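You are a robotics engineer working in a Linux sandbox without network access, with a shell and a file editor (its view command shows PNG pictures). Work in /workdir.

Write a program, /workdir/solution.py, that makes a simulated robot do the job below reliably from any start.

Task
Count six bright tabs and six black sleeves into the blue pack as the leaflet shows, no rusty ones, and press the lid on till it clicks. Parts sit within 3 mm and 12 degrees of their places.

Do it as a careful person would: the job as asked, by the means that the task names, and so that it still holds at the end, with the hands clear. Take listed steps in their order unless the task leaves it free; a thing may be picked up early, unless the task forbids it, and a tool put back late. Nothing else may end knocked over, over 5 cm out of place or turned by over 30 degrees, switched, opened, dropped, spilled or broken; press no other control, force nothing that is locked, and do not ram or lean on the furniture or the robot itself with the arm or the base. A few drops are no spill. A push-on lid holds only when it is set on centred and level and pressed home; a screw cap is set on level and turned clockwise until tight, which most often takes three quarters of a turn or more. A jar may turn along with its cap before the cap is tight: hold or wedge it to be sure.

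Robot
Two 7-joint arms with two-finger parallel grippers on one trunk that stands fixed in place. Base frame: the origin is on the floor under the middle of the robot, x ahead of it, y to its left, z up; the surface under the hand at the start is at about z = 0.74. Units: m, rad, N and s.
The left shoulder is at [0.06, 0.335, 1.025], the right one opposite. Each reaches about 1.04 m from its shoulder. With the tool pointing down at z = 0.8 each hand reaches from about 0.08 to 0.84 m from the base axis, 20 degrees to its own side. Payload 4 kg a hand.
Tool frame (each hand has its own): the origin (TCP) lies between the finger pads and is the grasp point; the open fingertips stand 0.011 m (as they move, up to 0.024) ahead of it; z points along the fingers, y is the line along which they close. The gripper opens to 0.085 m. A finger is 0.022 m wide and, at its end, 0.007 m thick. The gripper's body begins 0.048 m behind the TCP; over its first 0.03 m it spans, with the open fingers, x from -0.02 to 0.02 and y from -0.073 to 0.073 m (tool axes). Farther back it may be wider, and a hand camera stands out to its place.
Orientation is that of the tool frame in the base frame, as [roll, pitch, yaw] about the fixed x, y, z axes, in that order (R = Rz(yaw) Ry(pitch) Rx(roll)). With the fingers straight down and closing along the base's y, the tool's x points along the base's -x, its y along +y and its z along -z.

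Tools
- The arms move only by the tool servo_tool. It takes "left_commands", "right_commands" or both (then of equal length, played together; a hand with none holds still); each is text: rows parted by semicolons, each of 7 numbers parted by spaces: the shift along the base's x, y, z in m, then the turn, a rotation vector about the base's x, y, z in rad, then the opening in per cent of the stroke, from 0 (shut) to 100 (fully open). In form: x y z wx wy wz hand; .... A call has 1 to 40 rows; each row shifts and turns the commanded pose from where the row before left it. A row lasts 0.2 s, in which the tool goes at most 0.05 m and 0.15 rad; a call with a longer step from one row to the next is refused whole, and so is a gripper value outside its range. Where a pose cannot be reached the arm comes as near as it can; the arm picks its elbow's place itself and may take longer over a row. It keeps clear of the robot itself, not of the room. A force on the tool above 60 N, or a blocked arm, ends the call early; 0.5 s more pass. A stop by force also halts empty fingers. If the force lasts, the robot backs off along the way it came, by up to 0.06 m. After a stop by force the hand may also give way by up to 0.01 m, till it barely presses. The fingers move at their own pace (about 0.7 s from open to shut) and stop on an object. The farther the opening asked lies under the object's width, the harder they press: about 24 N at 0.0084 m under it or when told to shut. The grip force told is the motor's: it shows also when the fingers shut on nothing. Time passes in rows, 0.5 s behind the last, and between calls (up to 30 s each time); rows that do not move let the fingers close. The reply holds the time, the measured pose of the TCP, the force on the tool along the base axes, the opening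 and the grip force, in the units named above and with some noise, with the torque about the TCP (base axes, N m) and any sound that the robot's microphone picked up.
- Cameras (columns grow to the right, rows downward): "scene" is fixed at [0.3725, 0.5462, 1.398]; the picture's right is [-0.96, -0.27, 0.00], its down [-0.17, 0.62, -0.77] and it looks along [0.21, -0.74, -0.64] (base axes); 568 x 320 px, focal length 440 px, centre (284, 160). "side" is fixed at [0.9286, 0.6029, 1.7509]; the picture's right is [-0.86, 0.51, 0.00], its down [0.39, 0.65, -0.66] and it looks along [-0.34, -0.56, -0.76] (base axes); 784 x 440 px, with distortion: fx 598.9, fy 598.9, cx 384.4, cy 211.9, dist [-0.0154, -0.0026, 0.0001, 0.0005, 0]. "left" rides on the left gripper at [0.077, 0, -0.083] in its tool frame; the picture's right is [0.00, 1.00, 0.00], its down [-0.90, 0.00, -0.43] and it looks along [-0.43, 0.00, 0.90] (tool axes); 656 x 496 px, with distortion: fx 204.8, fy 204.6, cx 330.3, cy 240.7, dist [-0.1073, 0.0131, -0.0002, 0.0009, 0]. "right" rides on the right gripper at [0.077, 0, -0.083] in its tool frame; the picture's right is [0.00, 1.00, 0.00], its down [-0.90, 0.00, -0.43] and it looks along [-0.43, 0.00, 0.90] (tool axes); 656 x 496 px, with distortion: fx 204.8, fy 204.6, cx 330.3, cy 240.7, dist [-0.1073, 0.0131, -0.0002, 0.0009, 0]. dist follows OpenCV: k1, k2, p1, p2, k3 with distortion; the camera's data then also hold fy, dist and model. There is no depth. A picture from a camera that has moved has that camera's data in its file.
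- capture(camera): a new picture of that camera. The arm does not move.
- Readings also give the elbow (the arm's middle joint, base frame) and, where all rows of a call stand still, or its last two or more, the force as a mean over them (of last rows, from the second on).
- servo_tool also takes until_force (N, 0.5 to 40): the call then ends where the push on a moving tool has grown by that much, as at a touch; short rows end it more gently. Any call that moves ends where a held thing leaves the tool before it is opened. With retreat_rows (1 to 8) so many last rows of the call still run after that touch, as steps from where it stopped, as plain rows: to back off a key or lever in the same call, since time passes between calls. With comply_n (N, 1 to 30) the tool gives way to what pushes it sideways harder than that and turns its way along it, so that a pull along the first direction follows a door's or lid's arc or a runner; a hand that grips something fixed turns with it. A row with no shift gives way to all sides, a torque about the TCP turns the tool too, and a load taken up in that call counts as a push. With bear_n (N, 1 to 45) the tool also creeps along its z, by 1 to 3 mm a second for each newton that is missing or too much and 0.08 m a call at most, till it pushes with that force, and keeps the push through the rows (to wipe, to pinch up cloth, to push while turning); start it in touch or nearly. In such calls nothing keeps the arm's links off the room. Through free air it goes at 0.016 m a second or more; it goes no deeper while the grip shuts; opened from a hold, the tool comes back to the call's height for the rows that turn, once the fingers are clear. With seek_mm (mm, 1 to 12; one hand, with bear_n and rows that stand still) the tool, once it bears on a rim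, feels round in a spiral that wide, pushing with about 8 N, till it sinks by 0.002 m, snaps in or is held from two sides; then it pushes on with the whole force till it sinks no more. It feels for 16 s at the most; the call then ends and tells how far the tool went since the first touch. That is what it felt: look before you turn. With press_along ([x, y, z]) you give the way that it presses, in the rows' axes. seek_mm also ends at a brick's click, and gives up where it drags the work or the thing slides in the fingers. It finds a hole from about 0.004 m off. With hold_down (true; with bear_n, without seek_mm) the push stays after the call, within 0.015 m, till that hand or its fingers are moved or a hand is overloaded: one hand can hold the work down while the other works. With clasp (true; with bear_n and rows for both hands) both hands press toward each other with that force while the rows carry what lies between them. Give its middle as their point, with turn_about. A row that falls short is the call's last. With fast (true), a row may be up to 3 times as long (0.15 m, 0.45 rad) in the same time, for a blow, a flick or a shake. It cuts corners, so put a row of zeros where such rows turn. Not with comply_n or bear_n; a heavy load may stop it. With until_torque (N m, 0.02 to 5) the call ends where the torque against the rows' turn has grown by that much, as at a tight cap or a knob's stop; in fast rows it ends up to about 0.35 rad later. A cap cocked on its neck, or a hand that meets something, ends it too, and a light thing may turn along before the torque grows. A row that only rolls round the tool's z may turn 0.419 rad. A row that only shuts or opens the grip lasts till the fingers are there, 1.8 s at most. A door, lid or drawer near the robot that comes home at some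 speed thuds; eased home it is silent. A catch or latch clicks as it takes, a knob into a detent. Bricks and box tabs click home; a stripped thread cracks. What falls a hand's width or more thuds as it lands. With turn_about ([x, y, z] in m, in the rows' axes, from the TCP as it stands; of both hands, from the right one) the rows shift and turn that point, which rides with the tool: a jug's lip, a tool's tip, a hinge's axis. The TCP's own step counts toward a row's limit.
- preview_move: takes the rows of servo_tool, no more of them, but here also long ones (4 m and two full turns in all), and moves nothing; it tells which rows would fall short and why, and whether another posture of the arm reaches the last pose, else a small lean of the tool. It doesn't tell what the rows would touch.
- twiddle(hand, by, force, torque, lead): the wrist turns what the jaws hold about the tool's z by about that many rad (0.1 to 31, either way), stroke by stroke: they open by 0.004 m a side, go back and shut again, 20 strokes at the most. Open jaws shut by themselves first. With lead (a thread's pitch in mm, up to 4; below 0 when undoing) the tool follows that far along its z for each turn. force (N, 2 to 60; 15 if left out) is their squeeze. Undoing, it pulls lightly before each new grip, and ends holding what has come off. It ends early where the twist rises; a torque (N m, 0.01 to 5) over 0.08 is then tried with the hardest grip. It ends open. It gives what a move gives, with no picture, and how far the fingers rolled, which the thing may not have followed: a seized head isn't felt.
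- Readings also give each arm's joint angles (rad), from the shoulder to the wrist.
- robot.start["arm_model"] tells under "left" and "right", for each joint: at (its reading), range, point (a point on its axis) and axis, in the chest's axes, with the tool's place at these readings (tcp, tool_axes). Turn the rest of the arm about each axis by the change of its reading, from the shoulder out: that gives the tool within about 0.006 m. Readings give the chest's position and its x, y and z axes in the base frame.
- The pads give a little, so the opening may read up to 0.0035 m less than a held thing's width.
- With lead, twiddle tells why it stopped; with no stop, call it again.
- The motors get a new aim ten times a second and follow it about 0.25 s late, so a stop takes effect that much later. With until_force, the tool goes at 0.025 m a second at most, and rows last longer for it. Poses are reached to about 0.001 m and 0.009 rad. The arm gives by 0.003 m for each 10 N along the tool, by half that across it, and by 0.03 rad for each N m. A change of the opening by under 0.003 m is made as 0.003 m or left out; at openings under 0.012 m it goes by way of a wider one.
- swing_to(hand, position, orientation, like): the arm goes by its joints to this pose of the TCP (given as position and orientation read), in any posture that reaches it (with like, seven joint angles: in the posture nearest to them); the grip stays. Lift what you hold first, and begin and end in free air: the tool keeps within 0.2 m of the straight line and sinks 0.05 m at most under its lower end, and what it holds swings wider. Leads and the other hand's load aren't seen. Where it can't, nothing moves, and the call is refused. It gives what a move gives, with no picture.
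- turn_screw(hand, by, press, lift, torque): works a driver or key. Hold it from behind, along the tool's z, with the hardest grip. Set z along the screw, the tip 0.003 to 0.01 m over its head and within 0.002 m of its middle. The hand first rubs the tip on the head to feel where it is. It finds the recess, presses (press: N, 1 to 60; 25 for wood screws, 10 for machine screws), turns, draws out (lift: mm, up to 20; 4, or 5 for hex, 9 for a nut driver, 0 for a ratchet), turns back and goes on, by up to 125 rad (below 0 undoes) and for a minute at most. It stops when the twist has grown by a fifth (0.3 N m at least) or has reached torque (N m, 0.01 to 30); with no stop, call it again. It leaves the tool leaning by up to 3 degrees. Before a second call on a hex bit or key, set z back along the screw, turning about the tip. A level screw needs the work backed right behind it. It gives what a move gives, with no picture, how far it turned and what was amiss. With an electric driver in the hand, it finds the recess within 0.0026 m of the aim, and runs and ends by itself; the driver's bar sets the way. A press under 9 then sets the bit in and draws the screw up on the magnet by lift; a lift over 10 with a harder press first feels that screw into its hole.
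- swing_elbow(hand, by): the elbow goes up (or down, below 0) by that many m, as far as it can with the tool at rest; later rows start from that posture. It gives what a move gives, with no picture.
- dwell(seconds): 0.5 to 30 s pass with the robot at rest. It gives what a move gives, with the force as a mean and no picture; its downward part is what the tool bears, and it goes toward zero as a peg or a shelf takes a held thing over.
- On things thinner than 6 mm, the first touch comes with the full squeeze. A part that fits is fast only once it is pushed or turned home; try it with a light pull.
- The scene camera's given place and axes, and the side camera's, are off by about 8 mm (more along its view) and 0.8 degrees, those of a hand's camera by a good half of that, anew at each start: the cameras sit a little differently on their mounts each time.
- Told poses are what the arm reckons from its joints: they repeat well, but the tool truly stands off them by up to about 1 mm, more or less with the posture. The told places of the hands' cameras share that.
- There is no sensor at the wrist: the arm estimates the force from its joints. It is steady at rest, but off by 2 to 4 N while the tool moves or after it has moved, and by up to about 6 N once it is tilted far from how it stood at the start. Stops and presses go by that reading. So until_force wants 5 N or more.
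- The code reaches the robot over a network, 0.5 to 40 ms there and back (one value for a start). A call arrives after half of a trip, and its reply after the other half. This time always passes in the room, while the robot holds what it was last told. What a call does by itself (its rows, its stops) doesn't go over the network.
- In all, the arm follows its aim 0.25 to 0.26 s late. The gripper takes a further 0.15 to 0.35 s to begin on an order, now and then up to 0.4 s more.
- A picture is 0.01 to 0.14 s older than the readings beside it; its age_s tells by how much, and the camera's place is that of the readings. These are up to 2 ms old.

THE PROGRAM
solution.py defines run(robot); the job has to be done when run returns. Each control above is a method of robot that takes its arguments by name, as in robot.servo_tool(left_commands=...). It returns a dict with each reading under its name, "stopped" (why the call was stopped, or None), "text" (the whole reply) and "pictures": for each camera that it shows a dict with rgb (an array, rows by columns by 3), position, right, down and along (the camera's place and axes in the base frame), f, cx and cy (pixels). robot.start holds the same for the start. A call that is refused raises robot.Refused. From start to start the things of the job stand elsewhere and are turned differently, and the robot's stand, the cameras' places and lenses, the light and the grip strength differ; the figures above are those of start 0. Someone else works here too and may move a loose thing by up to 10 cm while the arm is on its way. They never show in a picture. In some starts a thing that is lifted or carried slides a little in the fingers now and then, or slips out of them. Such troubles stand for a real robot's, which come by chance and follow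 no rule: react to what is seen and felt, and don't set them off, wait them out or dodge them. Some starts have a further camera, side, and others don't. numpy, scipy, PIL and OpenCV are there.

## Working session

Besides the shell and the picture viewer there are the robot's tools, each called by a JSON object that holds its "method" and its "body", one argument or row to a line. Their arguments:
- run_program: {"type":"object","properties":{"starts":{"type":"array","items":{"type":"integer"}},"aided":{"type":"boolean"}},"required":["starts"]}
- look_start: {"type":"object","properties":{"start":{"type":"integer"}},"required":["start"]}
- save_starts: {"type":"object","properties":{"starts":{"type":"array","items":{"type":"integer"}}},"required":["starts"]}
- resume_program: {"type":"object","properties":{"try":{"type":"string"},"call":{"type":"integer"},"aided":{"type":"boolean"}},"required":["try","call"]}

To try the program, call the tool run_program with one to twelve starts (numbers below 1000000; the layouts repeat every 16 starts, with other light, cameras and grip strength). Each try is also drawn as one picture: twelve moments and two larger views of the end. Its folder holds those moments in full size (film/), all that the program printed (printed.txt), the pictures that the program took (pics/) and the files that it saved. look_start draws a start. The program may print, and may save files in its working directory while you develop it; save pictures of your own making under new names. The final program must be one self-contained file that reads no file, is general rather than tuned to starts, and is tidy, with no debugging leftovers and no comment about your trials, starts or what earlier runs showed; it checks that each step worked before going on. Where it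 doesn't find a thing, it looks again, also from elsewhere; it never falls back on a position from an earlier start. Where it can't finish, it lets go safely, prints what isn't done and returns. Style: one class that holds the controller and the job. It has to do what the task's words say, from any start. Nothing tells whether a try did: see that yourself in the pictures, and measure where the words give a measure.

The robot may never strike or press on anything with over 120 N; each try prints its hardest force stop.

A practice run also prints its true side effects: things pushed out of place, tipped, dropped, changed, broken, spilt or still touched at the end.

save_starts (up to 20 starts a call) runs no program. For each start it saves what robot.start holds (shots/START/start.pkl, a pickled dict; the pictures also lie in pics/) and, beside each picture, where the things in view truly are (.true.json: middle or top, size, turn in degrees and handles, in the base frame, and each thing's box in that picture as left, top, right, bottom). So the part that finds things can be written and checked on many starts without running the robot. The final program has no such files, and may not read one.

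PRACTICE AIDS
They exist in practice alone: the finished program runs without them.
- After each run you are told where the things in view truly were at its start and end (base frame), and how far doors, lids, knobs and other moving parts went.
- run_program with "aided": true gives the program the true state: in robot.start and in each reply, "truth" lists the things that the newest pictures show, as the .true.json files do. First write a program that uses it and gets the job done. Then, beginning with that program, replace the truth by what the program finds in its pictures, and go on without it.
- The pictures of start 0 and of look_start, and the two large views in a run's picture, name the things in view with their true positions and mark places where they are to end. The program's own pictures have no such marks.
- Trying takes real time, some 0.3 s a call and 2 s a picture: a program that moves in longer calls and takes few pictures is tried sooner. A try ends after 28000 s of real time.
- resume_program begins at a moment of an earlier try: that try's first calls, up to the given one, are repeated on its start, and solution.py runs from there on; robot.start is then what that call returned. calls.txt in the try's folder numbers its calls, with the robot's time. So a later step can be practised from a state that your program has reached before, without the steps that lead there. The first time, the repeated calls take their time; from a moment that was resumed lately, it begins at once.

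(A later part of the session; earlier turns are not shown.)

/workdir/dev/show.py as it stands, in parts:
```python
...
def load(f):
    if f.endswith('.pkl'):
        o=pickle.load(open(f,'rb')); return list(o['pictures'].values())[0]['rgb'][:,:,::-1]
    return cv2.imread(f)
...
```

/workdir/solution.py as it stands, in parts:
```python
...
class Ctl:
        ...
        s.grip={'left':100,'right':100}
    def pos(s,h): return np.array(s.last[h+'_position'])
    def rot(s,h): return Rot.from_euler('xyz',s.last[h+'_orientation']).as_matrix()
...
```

```bash
cd /workdir
mkdir -p src; cat > src/1_vision.py <<'E'
"""Counts six bright tabs and six black sleeves into the blue pack and presses its lid on."""
from itertools import product
from types import SimpleNamespace

import cv2
import numpy as np
from scipy.optimize import least_squares
from scipy.spatial.transform import Rotation

# The board's frame: u runs along it to the robot's right, v away from the robot, z is the base's.
TABLE_Z, BOARD_Z, RACK_Z, DECK_Z, SEAT_Z = 0.740, 0.7487, 0.7596, 0.7616, 0.751
BOARD_HALF, RACK_HALF, DECK_HALF = (0.27, 0.11), (0.0701, 0.0400), (0.07405, 0.02484)
RACKS = [(-0.185, -0.010), (0.185, -0.010)]
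RACK_PLACES = [(u + du, v + dv) for u, v in RACKS
               for du, dv in [(d, -0.025) for d in (-0.054, -0.018, 0.018, 0.054)]
               + [(d, 0.025) for d in (-0.036, 0.0, 0.036)]]
PACK_V, SLOT_V, POCKET_V = -0.030, 0.0140, -0.0131
COLUMNS = [(i - 2.5) * 0.02355 for i in range(6)]
WALL_U, LEAFLET_V = 0.455, 0.155
TAB_HALF = np.array([0.005, 0.0005, 0.013])
SLEEVE_HALF = np.array([0.005, 0.004, 0.0105])
LID_HALF = np.array([0.0775, 0.0285, 0.016])

# The arms and hands.
SIDE = {"left": 1, "right": -1}
UPPER_ARM, FOREARM, HAND_LENGTH = 0.4208, 0.3144, 0.3095
UP = np.array([0.0, 0.0, 1.0])
CORNERS = np.array(list(product((-1.0, 1.0), repeat=3)))


def frame(position=(0, 0, 0), turn=(0, 0, 0)):
    """A 4 x 4 pose from a position and a rotation vector."""
    pose = np.eye(4)
    pose[:3, :3] = cv2.Rodrigues(np.asarray(turn, float))[0]
    pose[:3, 3] = position
    return pose


def flat(x, y, z=0.0, yaw=0.0):
    return frame((x, y, z), (0, 0, yaw))


def raised(pose, height):
    return frame(UP * height) @ pose


def inverse(pose):
    return np.linalg.inv(pose)


def apply(pose, points):
    return np.asarray(points, float) @ pose[:3, :3].T + pose[:3, 3]


def turn_of(pose):
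    return Rotation.from_matrix(pose[:3, :3]).as_rotvec()


def yaw_of(pose):
    return np.arctan2(pose[1, 0], pose[0, 0])


def wrap(angle, period=2 * np.pi):
    return (angle + period / 2) % period - period / 2


def unit(vectors):
    return vectors / np.maximum(np.linalg.norm(vectors, axis=-1, keepdims=True), 1e-12)


def within(points, centre, half, margin=0.0):
    """Which points lie over an axis-aligned rectangle."""
    return np.all(np.abs(np.asarray(points)[..., :2] - centre) < np.add(half, margin), axis=-1)


def grid(u_range, v_range, step, z=0.0):
    u, v = np.meshgrid(np.arange(*u_range, step), np.arange(*v_range, step))
    return np.stack([u, v, np.full_like(u, z)], axis=-1)


def floor_height(points):
    """The height of the table, board or rack under points given in the board's frame."""
    height = np.where(within(points, (0, 0), BOARD_HALF), BOARD_Z, TABLE_Z)
    for rack in RACKS:
        height = np.where(within(points, rack, RACK_HALF), RACK_Z, height)
    return height


def project(view, points):
    """The pixels at which a view shows points; far outside the picture for those out of sight."""
    local = (points - view.pose[:3, 3]) @ view.pose[:3, :3]
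    depth = np.maximum(local[..., 2], 1e-4)
    x, y = local[..., 0] / depth, local[..., 1] / depth
    k1, k2, p1, p2, k3 = view.dist
    r2 = x * x + y * y
    radial = 1 + r2 * (k1 + r2 * (k2 + r2 * k3))
    bent = np.stack([x * radial + 2 * p1 * x * y + p2 * (r2 + 2 * x * x),
                     y * radial + p1 * (r2 + 2 * y * y) + 2 * p2 * x * y], axis=-1)
    return np.where((r2 < view.field)[..., None], bent * view.focal + view.centre, -1e3)


def sample(image, pixels, interpolation=cv2.INTER_LINEAR):
    """An image's values at an array of pixels; 0 outside it."""
    rows = pixels.reshape(len(pixels), -1, 2).astype(np.float32)
    return cv2.remap(image, rows, None, interpolation).reshape(pixels.shape[:-1] + image.shape[2:])


def in_sight(view, pixels):
    return sample(view.free, pixels) > 0.99


def edge(start, end, count, dark_side):
    """Points on a straight edge, each with a neighbour along it and one on its darker side."""
    start, end = np.array(start, float), np.array(end, float)
    points = start + (np.arange(count)[:, None] + 0.5) / count * (end - start)
    return np.stack([points, points + 1e-4 * unit(end - start), points + 1e-4 * np.array(dark_side)], axis=1)


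def rectangle(centre, z, half, counts, bright=1):
    """Edge points round a level rectangle that is brighter (1) or darker (-1) than its surroundings."""
    (u, v), (a, b), inset = centre, half, 0.002
    sides = []
    for s in (-1, 1):
        sides.append(edge((u - a + inset, v + s * b, z), (u + a - inset, v + s * b, z), counts[0], (0, s * bright, 0)))
        sides.append(edge((u + s * a, v - b + inset, z), (u + s * a, v + b - inset, z), counts[1], (s * bright, 0, 0)))
    return np.concatenate(sides)


RACK_EDGES = np.concatenate([rectangle(rack, RACK_Z, RACK_HALF, (30, 18)) for rack in RACKS])
PACK_EDGES = np.concatenate(
    [rectangle((0, 0), DECK_Z, DECK_HALF, (36, 14))]
    + [rectangle((u, POCKET_V), DECK_Z - 0.0006, (0.0058, 0.00504), (2, 2), -1) for u in COLUMNS]
    + [rectangle((u, SLOT_V), DECK_Z - 0.0003, (0.006, 0.0013), (3, 0), -1) for u in COLUMNS])


def tip_depth(gap):
    """How far the fingertips stand ahead of the TCP at an opening."""
    return np.sqrt(0.05715 ** 2 - (gap / 2 - 0.0049) ** 2) - 0.0323


def finger_edges(gap):
    """The outline of the open finger pads as the hand's camera sees it, in the tool's frame."""
    x, y, z, thick = 0.0095, gap / 2 - 0.0006, tip_depth(gap) - 0.0009, 0.0081
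    return np.concatenate([part for s in (-1, 1) for part in (
        edge((x, s * (y + 0.001), z), (x, s * (y + thick - 0.001), z), 6, (0, 0, -1)),
        edge((x, s * (y + thick), z - 0.001), (x, s * (y + thick), z - 0.007), 3, (0, -s, 0)),
        edge((x - 0.002, s * y, z), (0.002 - x, s * y, z), 8, (0, s, 0)),
        edge((-x, s * y, z - 0.002), (-x, s * y, z - 0.025), 8, (0, s, 0)))])


def silhouette(view, vertices, count):
    """Weights that turn a convex body's vertices into edge points on its outline in a view."""
    pixels = project(view, vertices)
    if pixels.min() < -500:
        return np.zeros((0, 3, len(vertices)))
    hull = cv2.convexHull(pixels.astype(np.float32), returnPoints=False)[:, 0]
    first, second = np.eye(len(vertices))[hull], np.eye(len(vertices))[np.roll(hull, -1)]
    lengths = np.linalg.norm((second - first) @ pixels, axis=1)
    along = np.interp((np.arange(count) + 0.5) / count * lengths.sum(),
                      np.r_[0, np.cumsum(lengths)], np.arange(len(hull) + 1))
    side = along.astype(int)
    step = second[side] - first[side]
    points = first[side] + (along - side)[:, None] * step
    return np.stack([points, points + 0.01 * step, 0.99 * points + 0.01 / len(vertices)], axis=1)


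def edge_pixels(view, edges):
    """Where a view shows edge points: their pixels, tangents, and normals toward the darker side."""
    point, ahead, dark = np.moveaxis(project(view, edges), -2, 0)
    tangent = unit(ahead - point)
    normal = tangent[..., ::-1] * (-1, 1)
    return point, tangent, normal * np.sign(np.sum(normal * (dark - point), axis=-1, keepdims=True))


def find_edges(view, image, edges, reach):
    """The step to dark nearest each edge point within reach pixels: its pixel, normal and contrast."""
    point, tangent, normal = edge_pixels(view, edges)
    offsets = np.arange(-reach - 1.5, reach + 1.51, 0.25)
    line = point[:, None] + offsets[:, None] * normal[:, None]
    profile = np.mean([sample(image, line + s * tangent[:, None], cv2.INTER_CUBIC) for s in (-1, 0, 1)], axis=0)
    drop, offsets = profile[:, :-6] - profile[:, 6:], offsets[4:-4]
    before, here, after = drop[:, :-2], drop[:, 1:-1], drop[:, 2:]
    peaks = np.where((here >= before) & (here >= after), np.maximum(here, 0), 0)
    best = np.arange(len(point)), np.argmax(peaks * np.exp(-0.8 * (offsets / reach) ** 2), axis=1)
    curve = np.minimum(before[best] - 2 * here[best] + after[best], -1e-6)
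    offset = offsets[best[1]] + 0.125 * np.clip((before[best] - after[best]) / curve, -1, 1)
    found = point + offset[:, None] * normal
    return found, normal, np.where(in_sight(view, point) & in_sight(view, found), peaks[best], np.nan)


def fit(views, model, guess, spread, reaches=(4, 2, 1.5), outline=0, channel="grey", sharp=25.0):
    """Fits a model to the edges in some views; gives its parameters and the share of edges that agree.

    The model maps parameters to edge points or, with outline (a number of points), to the vertices of a
    dark convex body. The parameters are expected within about spread of the guess.
    """
    guess, spread = np.array(guess, float), np.array(spread, float)
    values, agreement = guess.copy(), 0.0
    for reach in reaches:
        matches = []
        for view in views:
            shape = model(values)
            weights = silhouette(view, shape, outline) if outline else None
            edges = weights @ shape if outline else shape
            if len(edges):
                found, normal, contrast = find_edges(view, getattr(view, channel), edges, reach)
                matches.append((view, weights, found, normal, contrast))
        strength = np.concatenate([np.minimum(match[4] / sharp, 1) for match in matches] + [[]])
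        seen = ~np.isnan(strength)
        if seen.sum() < 2 * len(values):
            return values, 0.0

        def misses(trial):
            body = model(trial)
            return np.concatenate([
                np.sum((project(view, weights[:, 0] @ body if outline else body[:, 0]) - found) * normal, axis=1)
                for view, weights, found, normal, _ in matches])[seen]

        miss = misses(values)
        slope = np.stack([(misses(values + 1e-3 * step) - miss) / 1e-3 for step in np.diag(spread)], axis=1)
        change = np.zeros(len(values))
        for _ in range(6):
            weight = strength[seen] ** 2 / (1 + ((miss + slope @ change) / (0.4 * reach)) ** 2) ** 2 / 0.25
            change = -np.linalg.solve(slope.T * weight @ slope + np.eye(len(values)),
                                      slope.T @ (weight * miss) + (values - guess) / spread)
        values = values + change * spread
        agreement = np.mean(strength[seen] * (np.abs(miss + slope @ change) < 0.6 * reach))
    return values, agreement


def make_view(picture):
    """A picture with its lens, its told pose and the channels that the searches use."""
    rgb = picture["rgb"].astype(np.float32)
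    pose = frame(picture["position"])
    pose[:3, :3] = Rotation.from_matrix(np.stack([picture[k] for k in ("right", "down", "along")], axis=1)).as_matrix()
    red, green, blue = np.moveaxis(cv2.GaussianBlur(rgb, (0, 0), 0.8) + 8, -1, 0)
    return SimpleNamespace(
        pose=pose, told=pose, focal=np.array([picture["f"], picture.get("fy", picture["f"])]),
        centre=np.array([picture["cx"], picture["cy"]]), dist=picture.get("dist", np.zeros(5)),
        field=0.45 * (rgb.shape[1] / picture["f"]) ** 2, free=np.pad(np.ones_like(red[6:-6, 6:-6]), 6),
        grey=rgb @ np.float32([0.3, 0.59, 0.11]), blueness=(blue - red) / (blue + red), redness=np.log(red / green))


def hide_fingers(view, mount, gap):
    """Marks the part of a hand camera's picture that its own gripper covers."""
    own = SimpleNamespace(**{**vars(view), "pose": mount})
    tip = tip_depth(gap)
    for s in (-1, 1):
        for middle, half in (((0, s * (gap / 2 + 0.004), tip - 0.02), (0.011, 0.0055, 0.0205)),
                             ((0, s * (gap / 2 + 0.011), tip - 0.023), (0.010, 0.0065, 0.017))):
            hull = cv2.convexHull(project(own, CORNERS * half + middle).round().astype(np.int32))
            cv2.fillConvexPoly(view.free, hull, 0)
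    view.free[int(project(own, np.array([0.02, 0, tip - 0.035]))[1]):] = 0


def spot_board(view):
    """The board's rough pose from the pattern of wood, racks and pack, and how well that matches."""
    step = 0.003
    plan = grid((-0.3, 0.301), (-0.135, 0.136), step)
    pattern = np.where(floor_height(plan) == BOARD_Z, -0.3, 0.0)
    pattern[within(plan, (0, PACK_V), DECK_HALF)] = 0.5
    area = grid((-0.75, 0.75), (-0.42, 0.42), step, (BOARD_Z + RACK_Z) / 2)
    best = 0.0, None
    for yaw in np.radians(np.arange(-126, -53, 1.5)):
        points = apply(flat(0.62, 0, 0, yaw), area)
        colour = sample(view.blueness * view.free * (view.grey > 35), project(view, points))
        match = cv2.matchTemplate(colour, pattern.astype(np.float32), cv2.TM_CCOEFF_NORMED)
        _, score, _, (column, row) = cv2.minMaxLoc(match)
        if score > best[0]:
            best = score, flat(*points[row + len(plan) // 2, column + plan.shape[1] // 2, :2], 0, yaw)
    return best


def calibrate(views, mount, gap, board):
    """Finds how a hand camera truly sits, from its views of the board and of its own open fingers.

    Gives the correction of the told camera pose and the board's pose, or None if the views don't agree.
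    """
    fingers = apply(inverse(mount), finger_edges(gap))
    own = [SimpleNamespace(**{**vars(view), "pose": np.eye(4)}) for view in views]
    shifts = np.array(list(product(np.arange(-0.018, 0.0181, 0.0015), repeat=3)))
    point, _, normal = edge_pixels(own[0], fingers + shifts[:, None, None])
    steady = cv2.GaussianBlur(np.mean([view.grey for view in views], axis=0), (0, 0), 1.5)
    shift = shifts[np.argmax(np.sum(sample(steady, point - 2 * normal) - sample(steady, point + 2 * normal), axis=1))]
    shift, agreement = fit(own, lambda p: fingers + p, shift, [0.005] * 3)
    tips = fingers[:, 0].mean(axis=0)

    model = np.concatenate([RACK_EDGES, PACK_EDGES + (0, PACK_V, 0)])
    sightings = []
    for view in views:
        view.pose = view.told @ frame(-shift)
        values, share = fit([view], lambda p: apply(board @ tilted(p), model), np.zeros(6),
                            [0.01, 0.01, 0.002, 0.01, 0.01, 0.03], (14, 10, 6, 3, 2, 1.5))
        if share > 0.4:
            sightings.append((view.told, inverse(board @ tilted(values)) @ view.pose))
    if agreement < 0.5 or len(sightings) < 3:
        return None

    def misfit(p):
        correction = frame(p[:3], p[3:6])
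        terms = [(apply(inverse(correction), tips) - tips - shift) / (0.0001, 0.0001, 0.0004), p[3:6] / 0.01]
        for told, seen in sightings:
            error = inverse(told @ correction) @ board @ flat(p[6], p[7], 0, p[8]) @ seen
            terms += [(apply(error, tips * 1.5) - tips * 1.5) / 0.0004, turn_of(error) / 0.0015]
        return np.concatenate(terms)

    p = least_squares(misfit, np.r_[-shift, np.zeros(6)], x_scale=0.001, loss="soft_l1", f_scale=1.5).x
    if np.median(np.abs(misfit(p))) > 1.5:
        return None
    return frame(p[:3], p[3:6]), board @ flat(p[6], p[7], 0, p[8])


def tilted(p):
    """A small shift and turn about a point at the height of the racks."""
    return frame(p[:3] + UP * RACK_Z, p[3:6]) @ frame(-UP * RACK_Z)


def oval_tube(radius, squash):
    """The vertices of a sleeve along z; squash is the oval's ellipticity as a vector of twice its angle."""
    angles = np.linspace(0, 2 * np.pi, 24, endpoint=False)
    ring = np.stack([np.cos(angles), np.sin(angles)], axis=1)
    ring = ring @ [[radius + squash[0], squash[1]], [squash[1], radius - squash[0]]]
    return np.concatenate([np.c_[ring, np.full(len(ring), s * SLEEVE_HALF[2])] for s in (-1, 1)])


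def fit_standing(views, foot, reaches=(5, 3, 2, 1.5)):
    p, share = fit(views, lambda p: oval_tube(p[3], p[4:]) + p[:3], np.r_[foot + UP * SLEEVE_HALF[2], 0.0045, 0, 0],
                   [0.005, 0.005, 0.0005, 0.0002, 0.0005, 0.0005], reaches, outline=40)
    return SimpleNamespace(pose=flat(*p[:3], np.arctan2(p[5], p[4]) / 2), half=SLEEVE_HALF, standing=True,
                           share=share, ovality=np.hypot(*p[4:]))


def fit_lying(views, foot, heading):
    def pose(p):
        return flat(*p[:4]) @ frame(turn=(0, np.pi / 2 + p[4], 0)) @ flat(0, 0, 0, np.pi / 2)

    p, share = fit(views, lambda p: apply(pose(p), oval_tube(0.0045, (p[5], 0))),
                   np.r_[foot + UP * 0.0043, heading, 0, 0.0003], [0.005, 0.005, 0.001, 0.5, 0.05, 0.0003],
                   (6, 5, 3, 2, 1.5), outline=40)
    return SimpleNamespace(pose=pose(p), half=SLEEVE_HALF, standing=False, share=share)


def find_sleeves(views, board, near=None):
    """The sleeves outside the pack that the views show, standing or lying; if asked, only near a point."""
    plan = grid((-0.5, WALL_U - 0.01), (-0.36, 0.3), 0.0015)
    plan[..., 2] = floor_height(plan) + 0.004
    points = apply(board, plan)
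    seen, dark = np.zeros(plan.shape[:2]), np.zeros(plan.shape[:2])
    for view in views:
        around = cv2.morphologyEx(cv2.blur(view.grey, (3, 3)), cv2.MORPH_CLOSE, np.ones((41, 41), np.uint8))
        black = np.float32((view.grey < 0.42 * around) & (view.redness < 0.3) & (view.blueness < 0.25))
        pixels = project(view, points)
        visible = in_sight(view, pixels)
        seen += visible
        dark += visible * sample(black, pixels)
    mask = (dark > 0.7 * np.maximum(seen, 1)) & ~within(plan, (0, PACK_V), DECK_HALF, 0.006)
    mask &= (plan[..., 1] < LEAFLET_V + 0.02) | (np.abs(plan[..., 0]) > 0.24)
    if near is not None:
        mask &= within(points, near[:2], (0.035, 0.035))
    depth = cv2.distanceTransform(mask.astype(np.uint8), cv2.DIST_L2, 3)
    depth = cv2.GaussianBlur(depth * np.float32(dark / np.maximum(seen, 1)) ** 3, (0, 0), 1.5)
    sleeves = []
    for _ in range(30):
        peak = np.unravel_index(np.argmax(depth), depth.shape)
        if depth[peak] < 0.7:
            break
        foot = points[peak] - UP * 0.004
        best = [view for view in views if in_sight(view, project(view, foot[None]))[0]]
        best = sorted(best, key=lambda view: np.linalg.norm(view.pose[:3, 3] - foot))[:4]
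        sleeve = fit_standing(best, foot)
        if sleeve.share < 0.85:
            sleeve = max([sleeve] + [fit_lying(best, foot, heading) for heading in np.arange(4) * np.pi / 4],
                         key=lambda found: found.share)
        depth[np.linalg.norm(points[..., :2] - foot[:2], axis=-1) < 0.007] = 0
        if sleeve.share > 0.6 and all(distance(sleeve.pose, other.pose) > 0.007 for other in sleeves):
            sleeves.append(sleeve)
            depth[np.all(np.abs(apply(inverse(sleeve.pose), points)) < SLEEVE_HALF + 0.003, axis=-1)] = 0
    return sorted(sleeves, key=lambda found: -found.share)


def distance(pose, other):
    return np.linalg.norm(pose[:3, 3] - other[:3, 3])


def fit_lid(views, pose, spread, reaches=(8, 5, 3, 2, 2)):
    """Fits the lid's outline, inside which the picture is greener, starting from a pose."""
    p, share = fit(views, lambda p: apply(pose @ frame(p[:3], p[3:]), CORNERS * LID_HALF), np.zeros(6), spread,
                   reaches, outline=140, channel="redness", sharp=0.016)
    return SimpleNamespace(pose=pose @ frame(p[:3], p[3:]), half=LID_HALF, share=share)


def find_lid(views, board):
    """The clear lid, by the green tint that it gives to the wood or the table under it; None if unseen."""
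    step = 0.003
    plan = grid((-0.54, WALL_U), (-0.38, 0.28), step)
    plan[..., 2] = floor_height(plan)
    points = apply(board, plan)
    wood = (plan[..., 2] == BOARD_Z) & ~within(plan, (0, PACK_V), DECK_HALF, 0.013)
    table = (plan[..., 2] == TABLE_Z) & ((plan[..., 1] < LEAFLET_V + 0.01) | (np.abs(plan[..., 0]) > 0.22))
    total, count = np.zeros(plan.shape[:2], np.float32), np.zeros(plan.shape[:2], np.float32)
    for view in views:
        pixels = project(view, points)
        redness, visible = sample(cv2.blur(view.redness, (3, 3)), pixels), in_sight(view, pixels)
        weight = unit(view.pose[:3, 3] - points)[..., 2] ** 4
        for ground, full_tint in ((wood, 0.08), (table, 0.03)):
            ground = cv2.erode(ground.astype(np.uint8), np.ones((3, 3), np.uint8)).astype(bool) & visible
            if ground.sum() > 300:
                tint = np.clip((np.median(redness[ground]) - redness) / full_tint, -0.5, 1)
                total += ground * weight * tint
                count += ground * weight
    tint = total / (count + 0.05)
    patch = grid((-0.099, 0.1), (-0.099, 0.1), step)
    guesses = []
    for yaw in np.arange(0, np.pi, np.pi / 48):
        local = apply(flat(0, 0, 0, -yaw), patch)
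        inside = within(local, (0, 0), LID_HALF[:2], 0.002)
        rim = within(local, (0, 0), LID_HALF[:2], 0.017) & ~inside
        score = cv2.filter2D(tint, -1, np.float32(inside / inside.sum() - 0.7 * rim / rim.sum()))
        peak = np.unravel_index(np.argmax(score), score.shape)
        guesses.append((score[peak], board @ flat(*(plan[peak] + UP * LID_HALF[2]), yaw)))
    guesses.sort(key=lambda guess: -guess[0])
    lids = []
    for score, pose in guesses[:3]:
        if score > 0.25:
            best = sorted(views, key=lambda view: distance(view.pose @ frame((0, 0, 0.15)), pose))[:4]
            lids.append(fit_lid(best, pose, [0.01, 0.01, 0.002, 0.01, 0.01, 0.1]))
    return max([lid for lid in lids if lid.share > 0.35], key=lambda lid: lid.share, default=None)
E
cat > dev/tv.py <<'E'
import sys,glob,pickle,time
exec(open('src/1_vision.py').read())
np.set_printoptions(precision=1,suppress=True,linewidth=200)
def raw(f):
    o=pickle.load(open(f,'rb')); h=list(o['pictures'])[0]; v=make_view(o['pictures'][h]); s=o['state']
    T=frame(s[h+'_position']); T[:3,:3]=Rotation.from_euler('xyz',s[h+'_orientation']).as_matrix()
    v.tool=T; v.gap=s[h+'_finger_gap']; v.hand=h; v.truth=o.get('truth'); v.name=f.split('/')[-1][:-4]; v.rgb=o['pictures'][h]['rgb']
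    return v
def dataset(d,verbose=False):
    V={v.name:v for v in map(raw,sorted(glob.glob(d+'/*.pkl')))}
    cf='dev/cal_'+d.split('/')[-1]+'.cache'
    if verbose or not glob.glob(cf):
        st=pickle.load(open('shots/%d/start.pkl'%(int(d.split('start')[1])%16),'rb'))
        t=time.time(); sp=[spot_board(make_view(st['pictures'][c])) for c in ('right','left','scene')]; t1=time.time()-t
        board=max(sp[:2],key=lambda s:s[0])[1]; cal={}
        pk=[t for v in V.values() for t in v.truth if t['name']=='blue pack'][0]
        out=f'{d[-7:]} {[round(s[0],2) for s in sp]} {(apply(board,[0,PACK_V,0])-pk["centre"])[:2]*1000}'
        for h in ('right','left'):
            vs=[v for v in V.values() if v.hand==h and v.name[:3] in('sur','cal') and v.gap>.08]
            ms=[inverse(v.tool)@v.told for v in vs]; mount=frame(np.mean([m[:3,3] for m in ms],0),np.mean([turn_of(m) for m in ms],0))
            t=time.time(); corr,board=calibrate(vs,mount,vs[0].gap,board); cal[h]=(mount,corr)
            out+=f' | {corr[:3,3]*1000}{turn_of(corr)*1000} pack {(apply(board,[0,PACK_V,0])-pk["centre"])[:2]*1000} {np.degrees(yaw_of(board)):.2f}'
        print(out,round(t1,1),round(time.time()-t,1))
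        pickle.dump((cal,board),open(cf,'wb'))
    cal,board=pickle.load(open(cf,'rb'))
    for v in V.values():
        m,c=cal[v.hand]; v.pose=v.told@c; hide_fingers(v,m@c,v.gap)
    return V,board
DS=sorted(glob.glob('runs/00[56]_start*'))
if __name__=='__main__':
    for d in DS: dataset(d,True)
E
python3 dev/tv.py
```

```text
_start0 [0.8, 0.83, 0.84] [-3.1  2.7] | [-0.7  2.3  4.2][0.4 3.6 5.2] pack [ 0.  -0.7] -93.31 | [ 3.7  3.7 -7.9][ 2.9 -9.5  6.5] pack [-0.1 -1.1] -93.25 1.8 0.4
start11 [0.75, 0.77, 0.88] [-4.6  6.4] | [ 0.9  2.3 -8.1][-3.9  0.8  3.5] pack [ 0.  -0.5] -85.03 | [-0.5  2.6 -3.1][ 1.4 -1.   1.6] pack [-0.5  0.2] -85.07 1.4 0.4
_start9 [0.82, 0.78, 0.84] [1.4 7.1] | [-1.9 -3.9 -0.3][-1.1 -9.3  2.6] pack [-0.4 -0.5] -93.94 | [-3.5 -5.1  7.3][1.  2.4 1.1] pack [-0.3 -0.6] -93.89 1.4 0.4
start17 [0.83, 0.83, 0.84] [-1.9  5.2] | [-2.5  8.5 -0.6][-11.3   0.6  -1.2] pack [-0.9 -0.5] -86.32 | [-0.9 -2.5  0.5][ 1.9 -2.1  5. ] pack [-0.3 -0.9] -86.29 1.4 0.4
start18 [0.87, 0.87, 0.77] [-4.2  1.3] | [ 3.   1.7 -6.3][-1.   3.  -3.8] pack [-0.8 -0.2] -91.18 | [-6.8  1.1 -9.9][-1.9 -2.8  2.5] pack [-0.6 -0.1] -91.21 1.4 0.4
start19 [0.84, 0.87, 0.88] [-8.1 -1.8] | [  0.8   0.5 -14.1][-8.5 -1.9 -2.3] pack [ 0.1 -0. ] -88.45 | [-0.4  4.  -1.2][-6.8  5.3 -6.1] pack [-1.6 -0.1] -88.51 1.4 0.4
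start20 [0.81, 0.78, 0.85] [ 1.2 -6.8] | [ 4.5 -0.2 -1.2][  3.2 -13.1   3. ] pack [ 0.4 -0.9] -96.64 | [-2.6 -2.7  7.9][0.2 9.3 4.7] pack [ 0.4 -0.3] -96.69 1.4 0.4
start21 [0.79, 0.81, 0.89] [-8.2 12.4] | [-1.1 -0.7  3.5][-2.1  0.8  0.3] pack [-0.8 -0.2] -87.46 | [-2.8  0.3  2.6][-2.1  1.4 -0.4] pack [-0.8 -0.4] -87.41 1.4 0.4
start23 [0.8, 0.8, 0.88] [-1.3 -5.1] | [-1.3  2.2 -3.8][11.2 -4.6  0.1] pack [ 1.1 -0.1] -87.37 | [-6.3 -0.5  2.6][ 5.3  5.  -1.9] pack [-0.1 -0.6] -87.31 1.4 0.4
start24 [0.76, 0.81, 0.87] [-6.6 -0.3] | [ 3.2  3.8 -6.3][ 2.5  0.1 -2. ] pack [-0.4  0.7] -94.09 | [ 1.5  4.7 13.5][-8.   3.7 -7.5] pack [-0.7  0.4] -94.05 1.3 0.4
start26 [0.8, 0.78, 0.79] [-0.9  0.8] | [ 1.6 -1.9 -0.3][ 2.1  3.3 -5. ] pack [-0.3 -0.1] -93.79 | [-1.6  1.9  0.6][ 0.1 -4.7  0.5] pack [-0.8  0.7] -93.70 1.4 0.4
start28 [0.72, 0.75, 0.86] [-6.3 -0.4] | [-2.7 -5.5  2.3][  1.9  -1.2 -15.5] pack [-0.5 -0.3] -88.57 | [ 1.8 -1.5 -1.7][-1.2  5.2 -1.7] pack [ 0.1 -0.4] -88.63 1.3 0.4
start29 [0.8, 0.84, 0.87] [-6.9 -2.7] | [-1.3 -1.   0.6][-4.5  4.8 -0.7] pack [-0.1 -0.2] -83.55 | [-2.   1.9  0.7][ -3.5   4.1 -13.3] pack [0.2 0.6] -83.52 1.4 0.4
start30 [0.82, 0.87, 0.89] [-4.4 -3.7] | [-1.2 -3.   2.7][-1.2 -8.4  0. ] pack [-1.8 -0.4] -92.71 | [ 0.2  1.9 -0.3][-3.   0.4 -6.5] pack [-0.7 -0.3] -92.74 1.3 0.4
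start31 [0.84, 0.87, 0.89] [-1.  4.] | [ -2.    1.3 -15.2][-2.2 -4.1 -2.3] pack [-0.2 -0.5] -90.46 | [-1.3  2.6 -4.9][ 3.1 -8.8 -6.7] pack [ 0.3 -0.2] -90.44 1.6 0.4
```

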